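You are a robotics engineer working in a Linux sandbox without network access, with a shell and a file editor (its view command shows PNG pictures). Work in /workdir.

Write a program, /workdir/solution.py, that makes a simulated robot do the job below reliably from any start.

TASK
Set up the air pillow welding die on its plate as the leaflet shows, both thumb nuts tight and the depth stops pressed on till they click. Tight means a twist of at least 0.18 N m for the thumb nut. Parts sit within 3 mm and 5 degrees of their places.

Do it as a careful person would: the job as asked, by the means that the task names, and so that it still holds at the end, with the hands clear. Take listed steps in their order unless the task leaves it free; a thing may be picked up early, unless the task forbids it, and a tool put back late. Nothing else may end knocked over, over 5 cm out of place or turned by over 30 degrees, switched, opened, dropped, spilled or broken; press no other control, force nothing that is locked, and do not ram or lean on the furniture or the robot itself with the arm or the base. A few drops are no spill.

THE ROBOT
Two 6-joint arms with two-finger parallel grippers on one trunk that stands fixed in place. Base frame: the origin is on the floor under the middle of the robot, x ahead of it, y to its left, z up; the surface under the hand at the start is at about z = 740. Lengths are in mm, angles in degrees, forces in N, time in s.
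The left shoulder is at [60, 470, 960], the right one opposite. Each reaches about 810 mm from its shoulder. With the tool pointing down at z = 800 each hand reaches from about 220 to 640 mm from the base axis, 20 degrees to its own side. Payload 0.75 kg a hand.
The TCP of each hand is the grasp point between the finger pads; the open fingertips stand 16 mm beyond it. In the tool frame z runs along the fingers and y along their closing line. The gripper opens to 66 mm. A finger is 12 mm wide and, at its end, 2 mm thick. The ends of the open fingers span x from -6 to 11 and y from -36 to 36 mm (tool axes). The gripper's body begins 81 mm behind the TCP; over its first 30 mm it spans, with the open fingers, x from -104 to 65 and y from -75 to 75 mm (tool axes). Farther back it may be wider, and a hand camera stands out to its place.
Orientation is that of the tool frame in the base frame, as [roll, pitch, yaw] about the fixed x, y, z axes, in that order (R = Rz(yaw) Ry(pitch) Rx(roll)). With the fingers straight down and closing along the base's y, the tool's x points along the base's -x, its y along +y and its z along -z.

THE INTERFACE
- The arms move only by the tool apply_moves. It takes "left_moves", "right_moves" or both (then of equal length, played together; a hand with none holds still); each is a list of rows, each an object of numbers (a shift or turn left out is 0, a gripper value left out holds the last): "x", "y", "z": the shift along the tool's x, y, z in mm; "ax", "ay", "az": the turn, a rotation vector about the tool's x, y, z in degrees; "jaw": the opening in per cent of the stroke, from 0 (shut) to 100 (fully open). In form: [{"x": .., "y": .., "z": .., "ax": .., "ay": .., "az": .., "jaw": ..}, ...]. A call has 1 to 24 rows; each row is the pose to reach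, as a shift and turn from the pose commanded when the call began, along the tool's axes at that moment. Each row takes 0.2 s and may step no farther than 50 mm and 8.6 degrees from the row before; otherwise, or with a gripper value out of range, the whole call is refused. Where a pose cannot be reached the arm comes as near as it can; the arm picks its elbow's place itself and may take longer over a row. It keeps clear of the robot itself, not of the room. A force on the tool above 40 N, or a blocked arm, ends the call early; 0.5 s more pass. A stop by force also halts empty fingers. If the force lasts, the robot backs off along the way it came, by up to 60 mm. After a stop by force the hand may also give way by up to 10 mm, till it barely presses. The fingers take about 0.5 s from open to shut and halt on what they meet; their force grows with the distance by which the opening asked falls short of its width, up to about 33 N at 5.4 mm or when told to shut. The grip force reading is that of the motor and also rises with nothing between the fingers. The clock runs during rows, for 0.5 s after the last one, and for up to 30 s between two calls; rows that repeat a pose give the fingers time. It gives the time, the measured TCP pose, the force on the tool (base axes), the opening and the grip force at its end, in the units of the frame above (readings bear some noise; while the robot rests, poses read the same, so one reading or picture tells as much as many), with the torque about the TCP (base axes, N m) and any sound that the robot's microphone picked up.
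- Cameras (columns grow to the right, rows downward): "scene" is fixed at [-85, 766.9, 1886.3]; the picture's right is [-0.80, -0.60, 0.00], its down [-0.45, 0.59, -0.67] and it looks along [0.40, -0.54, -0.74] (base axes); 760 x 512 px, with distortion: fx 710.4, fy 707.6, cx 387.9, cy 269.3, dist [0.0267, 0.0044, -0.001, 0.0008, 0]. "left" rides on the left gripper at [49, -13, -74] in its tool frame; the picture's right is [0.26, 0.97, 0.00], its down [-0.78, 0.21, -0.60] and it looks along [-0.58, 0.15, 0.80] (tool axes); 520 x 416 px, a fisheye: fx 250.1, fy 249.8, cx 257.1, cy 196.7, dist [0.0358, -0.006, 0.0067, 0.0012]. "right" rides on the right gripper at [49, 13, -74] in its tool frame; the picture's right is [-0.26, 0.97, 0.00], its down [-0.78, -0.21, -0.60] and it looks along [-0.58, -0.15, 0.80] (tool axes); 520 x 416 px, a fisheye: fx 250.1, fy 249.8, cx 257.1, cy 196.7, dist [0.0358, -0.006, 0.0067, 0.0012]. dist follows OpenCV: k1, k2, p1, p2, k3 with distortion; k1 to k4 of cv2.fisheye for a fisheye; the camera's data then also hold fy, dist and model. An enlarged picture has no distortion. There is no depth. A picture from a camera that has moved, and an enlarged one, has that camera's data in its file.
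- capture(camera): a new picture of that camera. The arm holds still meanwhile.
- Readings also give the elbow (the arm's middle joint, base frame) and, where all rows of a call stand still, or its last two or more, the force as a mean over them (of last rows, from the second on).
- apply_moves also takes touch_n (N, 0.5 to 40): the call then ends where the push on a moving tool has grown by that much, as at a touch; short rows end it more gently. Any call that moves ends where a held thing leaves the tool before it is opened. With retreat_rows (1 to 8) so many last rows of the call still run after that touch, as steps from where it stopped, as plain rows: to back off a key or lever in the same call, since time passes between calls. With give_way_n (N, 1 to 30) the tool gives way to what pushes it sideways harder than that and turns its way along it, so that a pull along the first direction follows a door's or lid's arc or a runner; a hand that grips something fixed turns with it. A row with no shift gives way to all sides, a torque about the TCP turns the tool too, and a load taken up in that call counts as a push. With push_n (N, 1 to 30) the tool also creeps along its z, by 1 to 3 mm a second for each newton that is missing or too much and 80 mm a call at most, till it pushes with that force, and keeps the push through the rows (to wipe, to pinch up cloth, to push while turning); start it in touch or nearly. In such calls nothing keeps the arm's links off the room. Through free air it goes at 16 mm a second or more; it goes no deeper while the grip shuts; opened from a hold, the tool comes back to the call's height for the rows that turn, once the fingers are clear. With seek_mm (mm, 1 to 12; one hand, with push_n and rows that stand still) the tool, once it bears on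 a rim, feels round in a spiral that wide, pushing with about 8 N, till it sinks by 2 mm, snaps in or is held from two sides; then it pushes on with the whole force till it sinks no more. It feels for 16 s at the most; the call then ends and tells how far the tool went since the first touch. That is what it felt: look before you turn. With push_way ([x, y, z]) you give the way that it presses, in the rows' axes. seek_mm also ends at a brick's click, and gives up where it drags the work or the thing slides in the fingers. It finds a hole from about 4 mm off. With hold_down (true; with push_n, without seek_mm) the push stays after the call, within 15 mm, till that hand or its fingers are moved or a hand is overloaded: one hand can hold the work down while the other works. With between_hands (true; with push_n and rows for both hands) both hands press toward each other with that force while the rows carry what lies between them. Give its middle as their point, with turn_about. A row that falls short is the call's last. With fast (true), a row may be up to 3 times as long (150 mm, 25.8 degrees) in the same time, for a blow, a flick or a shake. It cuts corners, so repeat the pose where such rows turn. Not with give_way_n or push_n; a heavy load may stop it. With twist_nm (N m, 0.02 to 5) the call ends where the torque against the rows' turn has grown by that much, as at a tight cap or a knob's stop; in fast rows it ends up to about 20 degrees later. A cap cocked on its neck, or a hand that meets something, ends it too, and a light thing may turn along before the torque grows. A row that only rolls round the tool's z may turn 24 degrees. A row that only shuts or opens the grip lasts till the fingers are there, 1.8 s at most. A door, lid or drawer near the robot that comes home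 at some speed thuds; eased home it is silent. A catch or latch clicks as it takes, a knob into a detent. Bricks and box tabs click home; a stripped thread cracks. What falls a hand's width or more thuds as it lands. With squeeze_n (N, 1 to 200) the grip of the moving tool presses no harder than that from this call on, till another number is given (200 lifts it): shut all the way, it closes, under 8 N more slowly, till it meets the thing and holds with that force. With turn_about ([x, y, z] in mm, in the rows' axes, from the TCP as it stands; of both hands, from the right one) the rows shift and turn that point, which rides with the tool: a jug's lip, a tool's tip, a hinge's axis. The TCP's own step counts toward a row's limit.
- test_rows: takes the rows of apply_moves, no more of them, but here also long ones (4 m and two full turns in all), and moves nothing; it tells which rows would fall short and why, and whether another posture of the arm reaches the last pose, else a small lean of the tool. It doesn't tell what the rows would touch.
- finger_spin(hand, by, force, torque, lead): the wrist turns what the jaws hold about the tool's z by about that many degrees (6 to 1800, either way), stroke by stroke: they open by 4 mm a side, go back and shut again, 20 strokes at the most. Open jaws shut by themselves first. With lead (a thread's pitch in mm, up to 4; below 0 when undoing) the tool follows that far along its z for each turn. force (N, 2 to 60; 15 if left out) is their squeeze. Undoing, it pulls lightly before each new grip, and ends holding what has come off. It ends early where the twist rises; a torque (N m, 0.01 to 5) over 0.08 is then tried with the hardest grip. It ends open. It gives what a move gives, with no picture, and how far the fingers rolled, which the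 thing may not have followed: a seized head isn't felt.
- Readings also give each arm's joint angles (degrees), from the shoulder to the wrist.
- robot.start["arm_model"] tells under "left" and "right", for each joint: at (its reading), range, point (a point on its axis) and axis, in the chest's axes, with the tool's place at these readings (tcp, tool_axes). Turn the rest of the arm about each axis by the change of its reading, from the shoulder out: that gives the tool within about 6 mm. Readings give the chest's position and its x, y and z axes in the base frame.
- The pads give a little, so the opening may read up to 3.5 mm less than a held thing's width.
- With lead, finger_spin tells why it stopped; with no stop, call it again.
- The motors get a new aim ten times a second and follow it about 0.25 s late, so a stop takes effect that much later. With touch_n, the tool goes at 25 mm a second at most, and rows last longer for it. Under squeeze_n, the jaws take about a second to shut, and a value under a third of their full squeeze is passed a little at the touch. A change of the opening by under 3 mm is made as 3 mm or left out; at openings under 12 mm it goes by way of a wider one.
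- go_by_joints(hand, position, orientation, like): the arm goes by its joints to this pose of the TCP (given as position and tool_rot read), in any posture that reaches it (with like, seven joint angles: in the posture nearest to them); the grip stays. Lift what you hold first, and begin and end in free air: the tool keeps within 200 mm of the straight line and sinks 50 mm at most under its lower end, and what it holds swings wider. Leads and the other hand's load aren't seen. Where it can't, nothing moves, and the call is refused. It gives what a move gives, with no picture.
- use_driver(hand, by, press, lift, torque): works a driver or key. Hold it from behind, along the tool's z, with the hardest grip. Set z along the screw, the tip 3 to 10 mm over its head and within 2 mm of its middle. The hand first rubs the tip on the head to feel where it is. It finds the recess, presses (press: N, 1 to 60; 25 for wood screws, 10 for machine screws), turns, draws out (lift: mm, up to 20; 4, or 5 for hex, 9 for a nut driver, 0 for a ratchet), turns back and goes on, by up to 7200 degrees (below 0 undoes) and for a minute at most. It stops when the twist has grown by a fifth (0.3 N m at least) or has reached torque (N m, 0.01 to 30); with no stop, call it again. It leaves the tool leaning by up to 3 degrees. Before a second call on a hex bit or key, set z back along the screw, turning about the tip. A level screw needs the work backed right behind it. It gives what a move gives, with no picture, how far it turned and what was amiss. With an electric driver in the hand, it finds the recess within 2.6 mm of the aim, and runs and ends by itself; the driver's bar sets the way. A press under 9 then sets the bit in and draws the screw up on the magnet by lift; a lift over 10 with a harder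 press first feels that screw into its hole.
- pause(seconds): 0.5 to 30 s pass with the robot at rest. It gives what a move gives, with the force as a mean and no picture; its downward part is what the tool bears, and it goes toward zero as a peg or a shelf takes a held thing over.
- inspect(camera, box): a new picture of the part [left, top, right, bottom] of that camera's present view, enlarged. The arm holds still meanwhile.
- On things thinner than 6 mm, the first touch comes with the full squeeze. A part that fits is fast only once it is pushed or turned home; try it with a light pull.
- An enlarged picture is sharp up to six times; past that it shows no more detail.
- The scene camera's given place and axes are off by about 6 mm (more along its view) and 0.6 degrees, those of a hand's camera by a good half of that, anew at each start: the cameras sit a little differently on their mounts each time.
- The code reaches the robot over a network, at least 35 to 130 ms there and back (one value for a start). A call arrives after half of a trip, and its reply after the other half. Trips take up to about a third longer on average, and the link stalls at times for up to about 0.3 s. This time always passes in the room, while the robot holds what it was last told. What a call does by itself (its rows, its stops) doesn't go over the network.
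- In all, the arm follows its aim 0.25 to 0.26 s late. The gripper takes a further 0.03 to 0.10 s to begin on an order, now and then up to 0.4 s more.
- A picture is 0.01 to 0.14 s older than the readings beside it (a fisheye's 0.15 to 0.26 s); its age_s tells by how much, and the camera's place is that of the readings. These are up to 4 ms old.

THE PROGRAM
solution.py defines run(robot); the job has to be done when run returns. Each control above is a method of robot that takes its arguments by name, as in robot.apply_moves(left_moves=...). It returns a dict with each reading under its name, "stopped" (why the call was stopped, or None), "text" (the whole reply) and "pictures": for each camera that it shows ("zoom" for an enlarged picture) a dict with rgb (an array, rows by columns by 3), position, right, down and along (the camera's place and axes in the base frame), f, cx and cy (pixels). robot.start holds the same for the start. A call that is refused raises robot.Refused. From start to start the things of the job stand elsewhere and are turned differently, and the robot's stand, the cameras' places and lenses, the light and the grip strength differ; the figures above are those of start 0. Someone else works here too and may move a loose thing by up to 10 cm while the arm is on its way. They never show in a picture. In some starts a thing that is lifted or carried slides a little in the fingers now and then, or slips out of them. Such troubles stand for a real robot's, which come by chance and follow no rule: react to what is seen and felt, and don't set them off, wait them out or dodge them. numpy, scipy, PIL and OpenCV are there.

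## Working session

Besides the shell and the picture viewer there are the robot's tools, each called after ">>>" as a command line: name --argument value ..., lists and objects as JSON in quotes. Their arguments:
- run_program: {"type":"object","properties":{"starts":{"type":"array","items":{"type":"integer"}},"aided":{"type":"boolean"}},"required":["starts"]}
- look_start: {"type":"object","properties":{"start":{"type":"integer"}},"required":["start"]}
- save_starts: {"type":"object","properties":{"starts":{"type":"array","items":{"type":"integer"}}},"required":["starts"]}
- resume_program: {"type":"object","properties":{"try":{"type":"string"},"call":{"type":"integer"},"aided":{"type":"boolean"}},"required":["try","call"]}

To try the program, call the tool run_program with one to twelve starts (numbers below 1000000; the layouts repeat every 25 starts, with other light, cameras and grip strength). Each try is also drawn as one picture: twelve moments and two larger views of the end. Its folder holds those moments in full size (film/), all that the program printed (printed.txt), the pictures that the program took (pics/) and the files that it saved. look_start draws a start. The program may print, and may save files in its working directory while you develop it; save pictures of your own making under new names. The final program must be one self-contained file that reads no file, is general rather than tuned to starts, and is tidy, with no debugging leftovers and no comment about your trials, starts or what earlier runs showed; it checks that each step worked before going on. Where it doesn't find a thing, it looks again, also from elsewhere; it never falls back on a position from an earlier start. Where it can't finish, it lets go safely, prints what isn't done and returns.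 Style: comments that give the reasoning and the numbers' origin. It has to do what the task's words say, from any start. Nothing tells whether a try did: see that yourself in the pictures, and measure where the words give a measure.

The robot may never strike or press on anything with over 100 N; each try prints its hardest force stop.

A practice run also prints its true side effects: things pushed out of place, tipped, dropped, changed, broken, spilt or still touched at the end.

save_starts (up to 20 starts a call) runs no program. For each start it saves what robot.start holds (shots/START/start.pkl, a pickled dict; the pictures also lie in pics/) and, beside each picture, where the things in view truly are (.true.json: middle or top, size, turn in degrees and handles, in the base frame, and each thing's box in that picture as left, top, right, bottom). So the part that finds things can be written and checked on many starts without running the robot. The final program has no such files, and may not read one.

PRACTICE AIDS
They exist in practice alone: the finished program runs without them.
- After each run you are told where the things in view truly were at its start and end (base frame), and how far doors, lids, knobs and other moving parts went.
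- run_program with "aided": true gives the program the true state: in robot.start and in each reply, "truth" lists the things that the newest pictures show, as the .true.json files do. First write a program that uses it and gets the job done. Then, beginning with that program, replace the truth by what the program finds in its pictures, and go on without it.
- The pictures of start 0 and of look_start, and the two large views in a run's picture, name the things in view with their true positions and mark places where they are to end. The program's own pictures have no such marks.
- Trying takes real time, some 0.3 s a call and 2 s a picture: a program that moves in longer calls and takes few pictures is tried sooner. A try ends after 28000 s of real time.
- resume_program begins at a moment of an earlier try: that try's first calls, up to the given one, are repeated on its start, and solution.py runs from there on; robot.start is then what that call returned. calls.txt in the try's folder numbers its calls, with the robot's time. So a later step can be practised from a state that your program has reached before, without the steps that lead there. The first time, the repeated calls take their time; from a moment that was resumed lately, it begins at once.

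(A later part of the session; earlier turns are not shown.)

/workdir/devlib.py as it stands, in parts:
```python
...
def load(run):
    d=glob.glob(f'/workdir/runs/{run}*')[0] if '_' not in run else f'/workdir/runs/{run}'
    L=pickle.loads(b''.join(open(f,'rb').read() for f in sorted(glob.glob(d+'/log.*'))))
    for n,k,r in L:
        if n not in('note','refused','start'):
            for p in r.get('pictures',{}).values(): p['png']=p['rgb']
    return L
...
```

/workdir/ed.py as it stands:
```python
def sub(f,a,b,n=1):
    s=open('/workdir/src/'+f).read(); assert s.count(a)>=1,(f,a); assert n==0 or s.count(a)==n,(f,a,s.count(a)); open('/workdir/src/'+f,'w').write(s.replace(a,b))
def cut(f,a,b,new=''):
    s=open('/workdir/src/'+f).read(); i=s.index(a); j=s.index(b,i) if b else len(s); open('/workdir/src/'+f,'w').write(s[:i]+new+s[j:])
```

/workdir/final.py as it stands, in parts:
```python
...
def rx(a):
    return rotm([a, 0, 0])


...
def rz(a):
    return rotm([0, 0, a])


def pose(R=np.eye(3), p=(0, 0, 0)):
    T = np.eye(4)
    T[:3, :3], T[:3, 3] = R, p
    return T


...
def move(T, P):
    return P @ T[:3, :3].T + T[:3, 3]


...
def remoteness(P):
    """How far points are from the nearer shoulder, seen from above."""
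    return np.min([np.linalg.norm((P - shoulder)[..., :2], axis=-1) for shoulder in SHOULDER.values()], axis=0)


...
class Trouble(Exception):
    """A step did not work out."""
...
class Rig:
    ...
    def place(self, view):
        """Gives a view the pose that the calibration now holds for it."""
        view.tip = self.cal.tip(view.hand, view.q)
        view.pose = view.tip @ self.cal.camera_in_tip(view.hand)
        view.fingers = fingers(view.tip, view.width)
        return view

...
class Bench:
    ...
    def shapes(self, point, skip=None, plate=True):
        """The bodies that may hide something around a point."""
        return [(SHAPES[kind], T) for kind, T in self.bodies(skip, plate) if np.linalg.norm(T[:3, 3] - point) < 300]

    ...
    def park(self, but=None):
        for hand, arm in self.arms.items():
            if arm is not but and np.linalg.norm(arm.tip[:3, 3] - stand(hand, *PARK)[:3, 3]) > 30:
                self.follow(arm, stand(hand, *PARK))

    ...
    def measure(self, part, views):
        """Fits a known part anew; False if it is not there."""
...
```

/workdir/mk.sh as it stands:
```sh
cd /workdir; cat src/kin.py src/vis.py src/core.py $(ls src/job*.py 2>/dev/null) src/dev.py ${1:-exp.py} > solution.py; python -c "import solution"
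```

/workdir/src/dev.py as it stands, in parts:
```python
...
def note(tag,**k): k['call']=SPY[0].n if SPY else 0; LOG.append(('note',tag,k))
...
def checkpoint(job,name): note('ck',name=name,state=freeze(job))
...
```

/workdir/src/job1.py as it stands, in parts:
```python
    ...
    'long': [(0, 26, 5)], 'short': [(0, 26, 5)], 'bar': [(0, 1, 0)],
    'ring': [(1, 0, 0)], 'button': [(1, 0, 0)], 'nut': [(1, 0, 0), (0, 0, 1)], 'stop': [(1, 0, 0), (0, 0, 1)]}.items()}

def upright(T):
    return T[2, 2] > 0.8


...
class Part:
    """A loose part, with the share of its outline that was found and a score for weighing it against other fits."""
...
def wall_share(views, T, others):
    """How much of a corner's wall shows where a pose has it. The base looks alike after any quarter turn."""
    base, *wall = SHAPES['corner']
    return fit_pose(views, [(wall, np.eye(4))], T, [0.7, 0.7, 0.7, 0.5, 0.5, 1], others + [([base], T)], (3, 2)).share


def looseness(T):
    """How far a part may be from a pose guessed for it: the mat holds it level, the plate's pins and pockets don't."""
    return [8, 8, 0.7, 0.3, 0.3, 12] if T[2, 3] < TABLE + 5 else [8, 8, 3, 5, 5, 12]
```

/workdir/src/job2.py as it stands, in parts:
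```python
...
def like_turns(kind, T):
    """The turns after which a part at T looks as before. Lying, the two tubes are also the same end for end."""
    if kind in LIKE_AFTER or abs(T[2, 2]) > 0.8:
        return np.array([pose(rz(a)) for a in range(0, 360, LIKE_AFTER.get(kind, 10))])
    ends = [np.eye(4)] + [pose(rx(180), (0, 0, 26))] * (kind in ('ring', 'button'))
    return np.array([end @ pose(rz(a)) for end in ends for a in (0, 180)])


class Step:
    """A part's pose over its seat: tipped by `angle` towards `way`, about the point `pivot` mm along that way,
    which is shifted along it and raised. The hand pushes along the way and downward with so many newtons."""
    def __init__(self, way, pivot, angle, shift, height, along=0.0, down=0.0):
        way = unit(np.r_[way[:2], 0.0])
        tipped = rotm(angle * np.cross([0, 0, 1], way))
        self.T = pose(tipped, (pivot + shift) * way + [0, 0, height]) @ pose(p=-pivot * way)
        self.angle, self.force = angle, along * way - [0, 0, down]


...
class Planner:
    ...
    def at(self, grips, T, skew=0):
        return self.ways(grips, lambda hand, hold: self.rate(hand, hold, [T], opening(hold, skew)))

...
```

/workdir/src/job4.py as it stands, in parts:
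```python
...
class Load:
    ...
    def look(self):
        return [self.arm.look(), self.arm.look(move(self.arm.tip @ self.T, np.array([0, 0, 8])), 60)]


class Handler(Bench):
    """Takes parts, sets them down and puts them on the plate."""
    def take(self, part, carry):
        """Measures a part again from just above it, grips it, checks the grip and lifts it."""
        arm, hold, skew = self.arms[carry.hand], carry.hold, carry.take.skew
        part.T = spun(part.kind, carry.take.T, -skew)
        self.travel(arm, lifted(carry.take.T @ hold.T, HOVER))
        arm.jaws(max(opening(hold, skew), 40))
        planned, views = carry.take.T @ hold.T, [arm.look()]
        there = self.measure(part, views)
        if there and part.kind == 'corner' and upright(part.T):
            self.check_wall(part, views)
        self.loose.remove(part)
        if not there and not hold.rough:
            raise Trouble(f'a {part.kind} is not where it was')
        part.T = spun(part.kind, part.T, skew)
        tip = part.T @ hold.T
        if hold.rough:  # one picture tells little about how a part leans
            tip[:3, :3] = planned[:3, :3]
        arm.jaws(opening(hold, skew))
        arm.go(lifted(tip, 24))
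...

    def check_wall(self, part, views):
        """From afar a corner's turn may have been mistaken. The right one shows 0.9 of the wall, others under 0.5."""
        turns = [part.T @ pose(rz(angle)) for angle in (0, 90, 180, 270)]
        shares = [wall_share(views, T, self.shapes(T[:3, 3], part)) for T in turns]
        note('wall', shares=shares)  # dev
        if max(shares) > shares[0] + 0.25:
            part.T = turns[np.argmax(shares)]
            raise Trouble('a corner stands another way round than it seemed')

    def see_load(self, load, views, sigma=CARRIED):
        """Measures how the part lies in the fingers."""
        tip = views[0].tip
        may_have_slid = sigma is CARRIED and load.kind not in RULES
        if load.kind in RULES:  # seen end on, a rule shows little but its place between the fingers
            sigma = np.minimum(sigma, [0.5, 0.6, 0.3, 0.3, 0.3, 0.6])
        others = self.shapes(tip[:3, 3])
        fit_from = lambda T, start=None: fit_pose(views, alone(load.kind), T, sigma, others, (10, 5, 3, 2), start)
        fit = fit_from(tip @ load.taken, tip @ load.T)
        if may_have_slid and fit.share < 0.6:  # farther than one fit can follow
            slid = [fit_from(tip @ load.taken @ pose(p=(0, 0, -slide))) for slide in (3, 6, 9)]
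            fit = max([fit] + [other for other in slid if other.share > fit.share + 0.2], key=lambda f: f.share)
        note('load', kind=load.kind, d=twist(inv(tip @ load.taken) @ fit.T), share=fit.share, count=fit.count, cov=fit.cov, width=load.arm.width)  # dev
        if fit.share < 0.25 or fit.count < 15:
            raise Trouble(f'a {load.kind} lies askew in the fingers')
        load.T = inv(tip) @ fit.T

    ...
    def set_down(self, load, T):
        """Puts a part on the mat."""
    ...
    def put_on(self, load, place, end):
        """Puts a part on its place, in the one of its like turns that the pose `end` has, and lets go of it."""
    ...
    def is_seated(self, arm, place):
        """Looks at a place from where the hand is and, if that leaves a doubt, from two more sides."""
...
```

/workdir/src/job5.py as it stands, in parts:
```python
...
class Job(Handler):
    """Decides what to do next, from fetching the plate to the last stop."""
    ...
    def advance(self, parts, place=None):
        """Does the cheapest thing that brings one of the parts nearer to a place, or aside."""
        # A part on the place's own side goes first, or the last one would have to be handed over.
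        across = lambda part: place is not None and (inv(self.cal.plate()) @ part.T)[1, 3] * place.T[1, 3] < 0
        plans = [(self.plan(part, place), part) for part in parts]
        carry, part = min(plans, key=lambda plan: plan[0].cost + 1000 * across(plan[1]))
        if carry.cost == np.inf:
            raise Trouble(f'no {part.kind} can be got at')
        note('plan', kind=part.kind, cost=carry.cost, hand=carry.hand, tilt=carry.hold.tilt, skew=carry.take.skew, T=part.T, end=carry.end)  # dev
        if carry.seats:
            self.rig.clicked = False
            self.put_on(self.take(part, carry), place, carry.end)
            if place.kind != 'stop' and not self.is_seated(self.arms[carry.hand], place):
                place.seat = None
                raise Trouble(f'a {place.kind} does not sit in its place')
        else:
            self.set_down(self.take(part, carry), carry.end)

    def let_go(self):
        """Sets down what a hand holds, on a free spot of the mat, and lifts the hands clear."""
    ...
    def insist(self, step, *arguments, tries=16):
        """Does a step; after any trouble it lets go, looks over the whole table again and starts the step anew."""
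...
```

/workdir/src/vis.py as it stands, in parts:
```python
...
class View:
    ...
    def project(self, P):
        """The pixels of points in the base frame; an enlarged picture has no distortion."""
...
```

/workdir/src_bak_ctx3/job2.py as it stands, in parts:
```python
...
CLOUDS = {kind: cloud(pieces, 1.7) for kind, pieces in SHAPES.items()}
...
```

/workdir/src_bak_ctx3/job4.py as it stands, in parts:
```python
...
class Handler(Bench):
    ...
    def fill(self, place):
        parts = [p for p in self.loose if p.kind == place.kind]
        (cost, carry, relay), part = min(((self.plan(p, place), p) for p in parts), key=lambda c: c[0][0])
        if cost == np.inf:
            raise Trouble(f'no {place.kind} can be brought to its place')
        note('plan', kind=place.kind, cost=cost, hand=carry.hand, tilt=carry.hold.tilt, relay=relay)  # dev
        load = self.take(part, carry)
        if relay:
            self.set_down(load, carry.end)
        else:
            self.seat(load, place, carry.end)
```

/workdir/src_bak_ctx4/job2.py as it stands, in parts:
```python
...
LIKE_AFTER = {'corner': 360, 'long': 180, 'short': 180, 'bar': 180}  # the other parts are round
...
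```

```bash
cd /workdir; cat t63.py; echo ----; cat t61.py; echo ----; cat t62.py; echo ---; cat devlib.py; echo ---; cat res.py; echo ---; cat expD.py; cat exp.py; ls runs | tail -30
```

```text
exec(open('t60.py').read().split("if __name__")[0])
out=[]
for f in sorted(glob.glob('tubd/*.pk')):
    for e in pickle.load(open(f,'rb')):
        if e['kind']=='bar' or e['tag']=='carried': continue
        job,V=prep(e)
        if e['tag']=='seat':
            pl=min(job.places[8:12],key=lambda p:np.linalg.norm((job.cal.plate()@p.T-e['T'])[:3,3])); T=job.cal.plate()@pl.T
            T=fit_pose(V,alone(e['kind']),T,[2,2,2,2,2,3],job.shapes(T[:3,3],pl),(8,4,2,2)).T
        else:
            if e['up']<0.8: continue
            T=V[0].tip@e['held']
        v=V[1]; top=move(T,np.array([0,0,26])); ang=np.degrees(np.arccos(unit(v.pose[:3,3]-top)@T[:3,2]))
        g=np.stack(np.meshgrid(*[np.arange(-170,171)*0.1]*2),-1); P=move(T,np.dstack([g,np.full(g.shape[:2],26)]))
        out.append(dict(run=f[5:-3],call=e['call'],tag=e['tag'],kind=e['kind'],ang=ang,im=np.clip(v.at(v.project(P)),0,255).astype(np.uint8),gain=v.gain,after=e['after'],tilt=e.get('tilt')))
pickle.dump(out,open('faces.pk','wb'))
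for tag in('seat','taken'):
    for kind in('ring','button'):
        a=np.array([o['ang'] for o in out if o['tag']==tag and o['kind']==kind]); print(tag,kind,len(a),np.histogram(a,range(0,100,10))[0])
----
exec(open('devlib.py').read())
# zooms of rings, buttons and bars in the fingers or seated, with a flag for 'was dropped before'
part=int(sys.argv[1]); import os; os.makedirs('tubd',exist_ok=True)
for d in sorted(sum((glob.glob(f'runs/{r}*') for r in ('039','040','041','042','043','044','045','046','047')),[]))[part::2]:
    if not glob.glob(d+'/log.*'): continue
    L=load(d.split('/')[1]); recent=[]; last=None; st=None; x=None; out=[]; tr=[]
    for n,k,r in L:
        if n in('capture','inspect'):
            p=dict(list(r['pictures'].values())[0]); p.pop('rgb')
            recent.append((k['camera'],p,last[k['camera']+'_width'])); recent=recent[-2:]
        elif n not in('note','refused') and 'left_position' in r: last=r
        if n!='note': continue
        if k=='ck': st=r['state']; x=thaw(st).cal.x.copy()
        if k=='plate': x=r['x']
        if k=='close' and r['found'][0] in('ring','button','bar') and r['found'][1]>0.45: tr.append((r['call'],r['found'][0],round(r['T'][2,2],1)))
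        if k=='plan': plan=r; first=True
        if k=='shut': shut=r
        if k=='load' and r['kind'] in('ring','button','bar') and st:
            if first: taken=shut['held']@untwist(r['d'])
            out.append(dict(tag='taken' if first else 'carried',kind=r['kind'],state=st,x=x,pics=list(recent),held=taken if first else taken@untwist(r['d']),call=r['call'],up=plan['T'][2,2],tilt=plan['tilt'],after=[t for t in tr if t[1]==r['kind']])); first=False
        if k=='seat' and r['kind'] in('ring','button','bar') and st:
            out.append(dict(tag='seat',kind=r['kind'],state=st,x=x,pics=list(recent),T=plan['end'],error=r['error'],call=r['call'],after=[t for t in tr if t[1]==r['kind']]))
    if tr: print(d[5:],tr,flush=True)
    pickle.dump(out,open(f'tubd/{d[5:]}.pk','wb')); del L
----
exec(open('t60.py').read().split("if __name__")[0])
ims=[]
for f in sorted(glob.glob('tubd/*.pk')):
    E=pickle.load(open(f,'rb')); seen=set()
    for e in E:
        if e['after'] and e['tag']=='seat' and (e['kind'],len(e['after'])) not in seen and (e['kind']!='bar' or '52' in f or '76' in f or '128' in f):
            seen.add((e['kind'],len(e['after'])))
            im=np.ascontiguousarray(cv2.imdecode(e['pics'][1][1]['png'],1)[:,:,::-1]); cv2.putText(im,f[5:-3]+' '+str(e['call']),(5,20),0,.6,(0,0,255),2); ims.append(im)
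grid(ims,4); print(len(ims))
---
import sys,json,glob,time
for _f in ['kin','vis','core']+sorted(f.split('/')[-1][:-3] for f in glob.glob('/workdir/src/job*.py'))+['dev']: exec(compile(open(f'/workdir/src/{_f}.py').read(),_f,'exec'))
np.set_printoptions(suppress=True,linewidth=200,precision=2)
def loadpic(p):
    c=json.load(open(p[:-4]+'.json')); c['rgb']=cv2.imread(p)[:,:,::-1]; return c
def draw(view,P,sc=1,col=(0,0,255),im=None):
    if im is None: im=cv2.resize(np.clip(view.rgb[:,:,::-1],0,255).astype(np.uint8),None,fx=sc,fy=sc,interpolation=cv2.INTER_CUBIC)
    for u in (view.project(P)+.5)*sc-.5: cv2.circle(im,(int(round(u[0]*8)),int(round(u[1]*8))),6,col,-1,cv2.LINE_AA,3)
    return im
def grid(ims,n,out='/workdir/pics/a.png'):
    h=max(i.shape[0] for i in ims); w=max(i.shape[1] for i in ims)
    ims=[np.pad(i,((0,h-i.shape[0]),(0,w-i.shape[1]),(0,0))) for i in ims]
    while len(ims)%n: ims.append(np.zeros_like(ims[0]))
    cv2.imwrite(out,np.vstack([np.hstack(ims[i:i+n]) for i in range(0,len(ims),n)]))
def pics(L,tag=None,hand=None):
    out=[];t=None
    for i,(n,k,r,c) in enumerate(L):
        if n=='mark': t=k; continue
        if 'left_position' in r: last=r
        if n in('capture','inspect') and (tag is None or t==tag) and (hand is None or k['camera']==hand):
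            out.append((k['camera'],list(r['pictures'].values())[0],last,i))
    return out
def fingers_at(T,width):
    return [(FINGERS[s],T@pose(p=(3.6,s*width/2,16))) for s in (-1,1)]
def show(fit,k=0,sc=2):
    view,Q,uv,n=fit.seen[k]
    im=cv2.resize(np.clip(view.rgb[:,:,::-1],0,255).astype(np.uint8),None,fx=sc,fy=sc,interpolation=cv2.INTER_CUBIC)
    at=view.project(move(fit.T,Q)); r=((at-uv)*n).sum(1)
    for a,u,e in zip(at,uv,r):
        cv2.circle(im,tuple(np.round(((a+.5)*sc-.5)*8).astype(int)),8,(0,255,255) if abs(e)<0.7 else (0,0,255),-1,cv2.LINE_AA,3)
    return im
def load(run):
    d=glob.glob(f'/workdir/runs/{run}*')[0] if '_' not in run else f'/workdir/runs/{run}'
    L=pickle.loads(b''.join(open(f,'rb').read() for f in sorted(glob.glob(d+'/log.*'))))
    for n,k,r in L:
        if n not in('note','refused','start'):
            for p in r.get('pictures',{}).values(): p['png']=p['rgb']
    return L
def pic(r):
    p=dict(list(r['pictures'].values())[0]); p['rgb']=cv2.imdecode(p['png'],1); return p
def notes(L,tag): return [r for n,k,r in L if n=='note' and k==tag]
def replay_views(L,x=None):
    """all hand views with final calibration"""
    class R: start=L[0][2]
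    rig=Rig(R); V=[]; rig.cal.x=x; mats={}
    for i,(n,k,r) in enumerate(L):
        if n in('note','refused'): continue
        if 'left_position' in r: rig.reading=r
        if n in('capture','inspect') and k['camera'] in SIDE:
            h=k['camera']; p=pic(r)
            if n=='capture':
                m=table_colour(p['rgb']); mats[h]=mats[h] if m is None else m
            v=View(p,mat=mats[h]); v.hand=h; v.width=rig.arms[h].width; v.q=rig.arms[h].joints_at(v.given@inv(rig.cal.mount[h])); v.i=i; v.n=r['n']; v.truth=r.get('truth')
            V.append(rig.place(v))
    return rig,V
def views_of(L,job):
    """all hand views of a log, under the calibration of a (thawed) job"""
    rig=job.rig; V=[]; mats={h:a.mat for h,a in rig.arms.items()}; last=None
    for i,(n,k,r) in enumerate(L):
        if n=='note': last=(k,r)
        if n in('note','refused'): continue
        if 'left_position' in r: rig.reading=r
        if n in('capture','inspect') and k['camera'] in SIDE:
            h=k['camera']; p=pic(r)
            if n=='capture':
                m=table_colour(p['rgb']); mats[h]=mats[h] if m is None else m
            v=View(p,mat=mats[h]); v.hand=h; v.width=rig.arms[h].width; v.q=rig.arms[h].joints_at(v.given@inv(rig.cal.mount[h])); v.n=r['n']; v.truth=r.get('truth'); v.note=last
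            V.append(rig.place(v))
    return V
def state(run,name): return thaw([k for k in notes(load(run),'ck') if k['name']==name][-1]['state'])
---
"""usage: res.py run ckname [exp.py]  -> builds solution.py with embedded state; prints the call to resume at"""
import sys,pickle,glob,base64,os
run,name=sys.argv[1:3]; d=f'/workdir/runs/{run}'
L=pickle.loads(b''.join(open(f,'rb').read() for f in sorted(glob.glob(d+'/log.*')))); ck=[r for n,k,r in L if n=='note' and k=='ck' and r['name']==name][-1]
src=open(sys.argv[3] if len(sys.argv)>3 else '/workdir/exp.py').read()
open('/workdir/_r.py','w').write(f"\nimport base64\nRESUME_CALL={ck['call']}; STATE=base64.b64decode({base64.b64encode(ck['state'])!r})\n"+src)
os.system('sh /workdir/mk.sh _r.py'); print(os.path.basename(d),ck['call'],len(ck['state']))
---
def exp(robot):
    job=thaw(STATE,robot); job.rig.reading=robot.start
    place=[p for p in job.places if p.done][-1]
    ok=job.is_seated(job.hand_for(place),place); print('seated',ok)
    if not ok:
        place.seat=None; place.done=False
        job.insist(job.survey); job.insist(job.fill,place,tries=5); job.park()
def exp(robot): whole_job(robot)
044_start8
045_start1
045_start3
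045_start9
046_start100
046_start104
046_start107
046_start109
046_start110
046_start111
046_start113
046_start114
046_start116
046_start117
046_start118
046_start119
047_start109
047_start117
047_start125
047_start126
047_start127
047_start128
047_start131
047_start132
047_start133
047_start135
047_start137
047_start140
048_start117
049_start133
```

```bash
cd /workdir; cat src/kin.py | head -70
```

```text
"""Sets up the air pillow welding die on its plate, in the leaflet's order.

The arms are soft and read some degrees off, while the parts have under a millimetre of play. So the program
- fits the known shapes of the plate and the parts to the outlines in the hand cameras' pictures, and learns
  each arm's errors from every look at the plate;
- draws the plate nearer with both hands, since no upright hand reaches the middle of it where it first lies;
- plans a hold for each part, measures the part in the fingers, and slides it into its place tipped;
- looks at each seated part, measures each nut's twist and listens for each depth stop's click;
- after any trouble sets down what it holds, looks over the whole table again and takes up the step anew.
"""
import pickle  # dev
import time
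from contextlib import suppress
from itertools import chain, count, product

import cv2
import numpy as np
from scipy.linalg import block_diag
from scipy.spatial import ConvexHull
from scipy.spatial.transform import Rotation as Rot
from scipy.special import expit

# ---------------------------------------------------------------- poses and the arms' geometry
# Lengths are in mm and angles in degrees; a pose is a 4 x 4 matrix. The links are those of the robot's arm model.
TABLE = 740.0
CHANCE = np.random.default_rng(0)
SIDE = {'left': 1, 'right': -1}
SHOULDER = {hand: np.array([60.0, 470 * side, 960]) for hand, side in SIDE.items()}
UPPER, FORE, HAND = np.array([59.55, 300.0]), 300.0, 199.7  # the kinked upper arm, the forearm, wrist to TCP


def rotm(v):
    return cv2.Rodrigues(np.radians(np.asarray(v, float)))[0]


def rotvec(R):
    return np.degrees(Rot.from_matrix(R).as_rotvec())


def rx(a):
    return rotm([a, 0, 0])


def ry(a):
    return rotm([0, a, 0])


def rz(a):
    return rotm([0, 0, a])


def pose(R=np.eye(3), p=(0, 0, 0)):
    T = np.eye(4)
    T[:3, :3], T[:3, 3] = R, p
    return T


def inv(T):
    return pose(T[:3, :3].T, -T[:3, :3].T @ T[:3, 3])


def move(T, P):
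    return P @ T[:3, :3].T + T[:3, 3]


def lifted(T, height):
    return pose(p=(0, 0, height)) @ T


def twist(T):
```

```bash
cd /workdir; cp -r src src_bak_ctx11; cat > _e.py <<'EOF'
exec(open('ed.py').read())
sub('job1.py',"""    'ring': [(1, 0, 0)], 'button': [(1, 0, 0)], 'nut': [(1, 0, 0), (0, 0, 1)], 'stop': [(1, 0, 0), (0, 0, 1)]}.items()}""",
"""    **dict.fromkeys(('ring', 'button', 'nut', 'stop'), [(1, 0, 0), (0, 0, 1)])}.items()}""")
sub('job1.py',"""def looseness(T):""",'''BORES = {'ring': 11, 'button': 4.3}  # the inner radii of the two tubes


def shows_foot(view, kind, face):
    """Whether the upper face of a standing tube, with its middle at `face`, is the foot: its bore is chamfered.

    From the middle of the wall, 36 rays run to both sides until the brightness changes by 15 %.
    """
    radius, angles = CLOUDS[kind][:, 0].max(), np.radians(np.arange(0, 360, 2))
    middle = (BORES[kind] + radius) / 2 + 0.1
    rays = np.stack([np.cos(angles), np.sin(angles), 0 * angles], 1)
    P = face + rays[:, None] * (middle + 0.1 * np.arange(-30, 31))[:, None]
    light = np.log(view.at(view.project(P)).sum(2).reshape(36, 5, -1).mean(1) + 10)
    changed = np.abs(light - light[:, 28:33].mean(1, keepdims=True)) > 0.15
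    changed[:, [0, -1]] = True
    inner, outer = middle - 0.1 * changed[:, 30::-1].argmax(1), middle + 0.1 * changed[:, 30:].argmax(1)
    chamfer = np.median(inner[:18] + inner[18:]) / 2 - BORES[kind]  # opposite rays make up for an error in the middle
    narrowing = radius - BORES[kind] - np.median(outer - inner)
    note('face', kind=kind, chamfer=chamfer, narrowing=narrowing, face=face, eye=view.pose[:3, 3], im=np.clip(view.at(view.project(face + np.dstack([*np.meshgrid(*[np.arange(-170, 171) * 0.1] * 2), np.zeros((341, 341))]))), 0, 255).astype(np.uint8))  # dev
    return chamfer + narrowing > 1.25  # they come to 0.85 mm at most at the head, and to 1.6 mm or more at the foot


def looseness(T):''')
cut('job2.py','''    """The turns after which a part at T looks as before. Lying''','''

class Step:''','''    """The turns about its own axis after which a part at T looks as before."""
    step = LIKE_AFTER.get(kind, 10 if abs(T[2, 2]) > 0.8 else 180)
    return np.array([pose(rz(a)) for a in range(0, 360, step)])
''')
sub('job4.py','''        """Measures a part again from just above it, grips it, checks the grip and lifts it."""''',
'''        """Measures a part again from just above it, grips it, checks the grip and lifts it.

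        It is left alone if it turns out to stand another way round than the carry was planned for.
        """''')
sub('job4.py','''        if there and part.kind == 'corner' and upright(part.T):
            self.check_wall(part, views)
''','''        if there and (self.wall_mistaken(part, views) or self.end_mistaken(arm, part, views)):
            return None
''')
cut('job4.py','''    def check_wall(self, part, views):''','''    def see_load(self''','''    def wall_mistaken(self, part, views):
        """Puts right a standing corner's turn. The true one shows 0.9 of the wall, the others under 0.5."""
        if part.kind != 'corner' or not upright(part.T):
            return False
        turns = [part.T @ pose(rz(angle)) for angle in (0, 90, 180, 270)]
        shares = [wall_share(views, T, self.shapes(T[:3, 3], part)) for T in turns]
        note('wall', shares=shares)  # dev
        mistaken = max(shares) > shares[0] + 0.25
        if mistaken:
            part.T = turns[np.argmax(shares)]
        return mistaken

    def end_mistaken(self, arm, part, views):
        """Puts right which end a standing tube has up; that only shows in an enlarged picture."""
        if part.kind not in BORES or abs(part.T[2, 2]) < 0.98:
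            return False
        face = lambda: move(part.T, np.array([0, 0, 26 * upright(part.T)]))
        enlarged = arm.look(face(), 50)
        mistaken = self.measure(part, views + [enlarged]) and shows_foot(enlarged, part.kind, face()) == upright(part.T)
        if mistaken:
            part.T = part.T @ pose(rx(180), (0, 0, 26))
        return mistaken

''')
sub('job5.py','''        if carry.seats:
            self.rig.clicked = False
            self.put_on(self.take(part, carry), place, carry.end)
            if place.kind != 'stop' and not self.is_seated(self.arms[carry.hand], place):
                place.seat = None
                raise Trouble(f'a {place.kind} does not sit in its place')
        else:
            self.set_down(self.take(part, carry), carry.end)
''','''        load = self.take(part, carry)
        if load and carry.seats:
            self.rig.clicked = False
            self.put_on(load, place, carry.end)
            if place.kind != 'stop' and not self.is_seated(load.arm, place):
                place.seat = None
                raise Trouble(f'a {place.kind} does not sit in its place')
        elif load:
            self.set_down(load, carry.end)
''')
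EOF
cat ed.py; python _e.py; grep -n "def like_turns" -A8 src/job2.py; sh mk.sh; for r in 047_start128 046_start118 043_start93 039_start38; do echo == $r; python - <<EOF
exec(open('devlib.py').read())
L=load('$r')
for n,k,r in L:
    if n!='note': continue
    if k=='ck': print('ck',r['name'],r['call'],end='; ')
    if k=='trouble': print('TROUBLE',r['call'],r['text'],end='; ')
    if k=='plan' and r['kind'] in('ring','button'): print('plan',r['kind'],r['call'],round(r['T'][2,2],1),'->',round(r['end'][2,2],1),end='; ')
print()
EOF
done
```

```text
def sub(f,a,b,n=1):
    s=open('/workdir/src/'+f).read(); assert s.count(a)>=1,(f,a); assert n==0 or s.count(a)==n,(f,a,s.count(a)); open('/workdir/src/'+f,'w').write(s.replace(a,b))
def cut(f,a,b,new=''):
    s=open('/workdir/src/'+f).read(); i=s.index(a); j=s.index(b,i) if b else len(s); open('/workdir/src/'+f,'w').write(s[:i]+new+s[j:])
110:def like_turns(kind, T):
111-    """The turns about its own axis after which a part at T looks as before."""
112-    step = LIKE_AFTER.get(kind, 10 if abs(T[2, 2]) > 0.8 else 180)
113-    return np.array([pose(rz(a)) for a in range(0, 360, step)])
114-
115-
116-class Step:
117-    """A part's pose over its seat: tipped by `angle` towards `way`, about the point `pivot` mm along that way,
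118-    which is shifted along it and raised. The hand pushes along the way and downward with so many newtons."""
== 047_start128
ck survey 60; ck p0 306; ck p1 339; ck p2 373; ck p3 405; ck p4 457; ck p5 493; ck p6 560; ck p7 594; plan ring 594 1.0 -> 1.0; ck p8 629; plan button 629 1.0 -> 1.0; ck p9 666; plan button 666 1.0 -> 1.0; ck p10 702; plan button 702 1.0 -> 1.0; plan button 726 1.0 -> 1.0; TROUBLE 740 a button has slipped out of the fingers; ck r740 740; plan button 810 -0.0 -> -0.0; plan button 831 -0.0 -> 1.0; plan button 852 1.0 -> 1.0; ck p11 886; ck p12 922; TROUBLE 939 a bar has slipped out of the fingers; ck r939 939; ck p13 1043; ck p14 1136; ck p15 1232; ck p16 1272; ck p17 1321; 
== 046_start118
ck survey 60; ck p0 314; ck p1 346; ck p2 376; ck p3 405; ck p4 461; ck p5 497; ck p6 562; ck p7 600; plan ring 600 1.0 -> 1.0; ck p8 641; plan button 641 1.0 -> 1.0; ck p9 672; plan button 672 1.0 -> 1.0; ck p10 705; plan button 705 1.0 -> 1.0; TROUBLE 720 a button has slipped out of the fingers; ck r725 725; plan button 789 0.0 -> 0.0; plan button 810 0.0 -> 1.0; plan button 833 1.0 -> 1.0; ck p11 864; ck p12 900; ck p13 934; ck p14 1031; TROUBLE 1035 a nut is not where it was; ck r1035 1035; ck p15 1211; ck p16 1254; ck p17 1307; 
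== 043_start93
ck survey 60; ck p0 292; ck p1 324; ck p2 358; ck p3 391; ck p4 435; ck p5 479; ck p6 542; ck p7 587; plan ring 587 1.0 -> 1.0; TROUBLE 601 a ring has slipped out of the fingers; ck r601 601; TROUBLE 700 a ring is not to be found; ck r700 700; plan ring 770 1.0 -> 1.0; ck p8 800; plan button 800 1.0 -> 1.0; ck p9 829; plan button 829 1.0 -> 1.0; ck p10 861; plan button 861 1.0 -> 1.0; plan button 883 1.0 -> 1.0; ck p11 912; ck p12 946; ck p13 980; ck p14 1076; ck p15 1178; ck p16 1220; ck p17 1267; 
== 039_start38
ck survey 60; ck p0 346; ck p1 378; ck p2 412; ck p3 464; ck p4 502; ck p5 540; ck p6 603; TROUBLE 617 a short has slipped out of the fingers; ck r617 617; ck p7 720; plan ring 720 1.0 -> 1.0; TROUBLE 734 a ring has slipped out of the fingers; ck r734 734; plan ring 798 1.0 -> 1.0; ck p8 835; plan button 835 1.0 -> 1.0; ck p9 867; plan button 867 1.0 -> 1.0; ck p10 906; plan button 906 1.0 -> 1.0; plan button 935 1.0 -> 1.0; ck p11 964; ck p12 997; ck p13 1027; ck p14 1124; ck p15 1215; ck p16 1260; ck p17 1300; 
```

```bash
cd /workdir; cat > expE.py <<'EOF'
def exp(robot):
    job=Job(robot)
    job.insist(job.calibrate_cameras); job.insist(job.survey); job.insist(job.fetch_plate)
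    checkpoint(job,'fetched')
    real=Handler.end_mistaken
    def flip(part0):
        # turn the tube truly onto its head, by pretending that it stands on its head
        at=part0.T[:3,3].copy(); part0.T=part0.T@pose(rx(180),(0,0,26)); part=part0
        Handler.end_mistaken=lambda s,a,p,v:(real(s,a,Part(p.kind,p.T),v) and False)
        try:
            for i in range(5):
                job.advance([part]); part=job.loose[-1]
                if upright(part.T): break
        finally: Handler.end_mistaken=real
    for kind,places in (('ring',job.places[8:9]),('button',job.places[9:11])):
        for place in places:
            tubes=[p for p in job.loose if p.kind==kind]
            if not tubes: continue
            part=min(tubes,key=lambda p:remoteness(p.T[:3,3]))
            note('mark',what='flip')
            try: flip(part)
            except Trouble as t: print('flip trouble',t); job.let_go(); job.insist(job.survey)
            note('mark',what='fill'); checkpoint(job,'fill%d'%job.places.index(place))
            keep=[p for p in job.loose[:-1] if p.kind==kind]
            # only the flipped one is offered
            adv=job.advance
            job.advance=lambda parts,place=None,keep=keep,adv=adv: adv([p for p in parts if p not in keep] or parts,place)
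            try: job.insist(job.fill,place,tries=4)
            except Trouble as t: print('gave up',t)
            del job.advance
    job.let_go(); job.park()
EOF
python - <<'EOF'
s=open('/workdir/expE.py').read()
# a bound lambda cannot be frozen: keep it on the class instead
s=s.replace("adv=job.advance\n            job.advance=lambda parts,place=None,keep=keep,adv=adv: adv([p for p in parts if p not in keep] or parts,place)","adv=Job.advance\n            Job.advance=lambda s,parts,place=None,keep=keep,adv=adv: adv(s,[p for p in parts if p not in keep] or parts,place)").replace("del job.advance","Job.advance=adv")
s=s.replace("(real(s,a,Part(p.kind,p.T),v) and False)","probe(s,a,p,v)").replace("    def flip(part0):","    def probe(s,a,p,v):\n        was=upright(p.T)\n        if real(s,a,p,v): p.T=p.T@pose(rx(180),(0,0,26))\n        return False\n    def flip(part0):")
open('/workdir/expE.py','w').write(s)
EOF
sh mk.sh expE.py; python -c "import solution"
```

```text
(no output)
```

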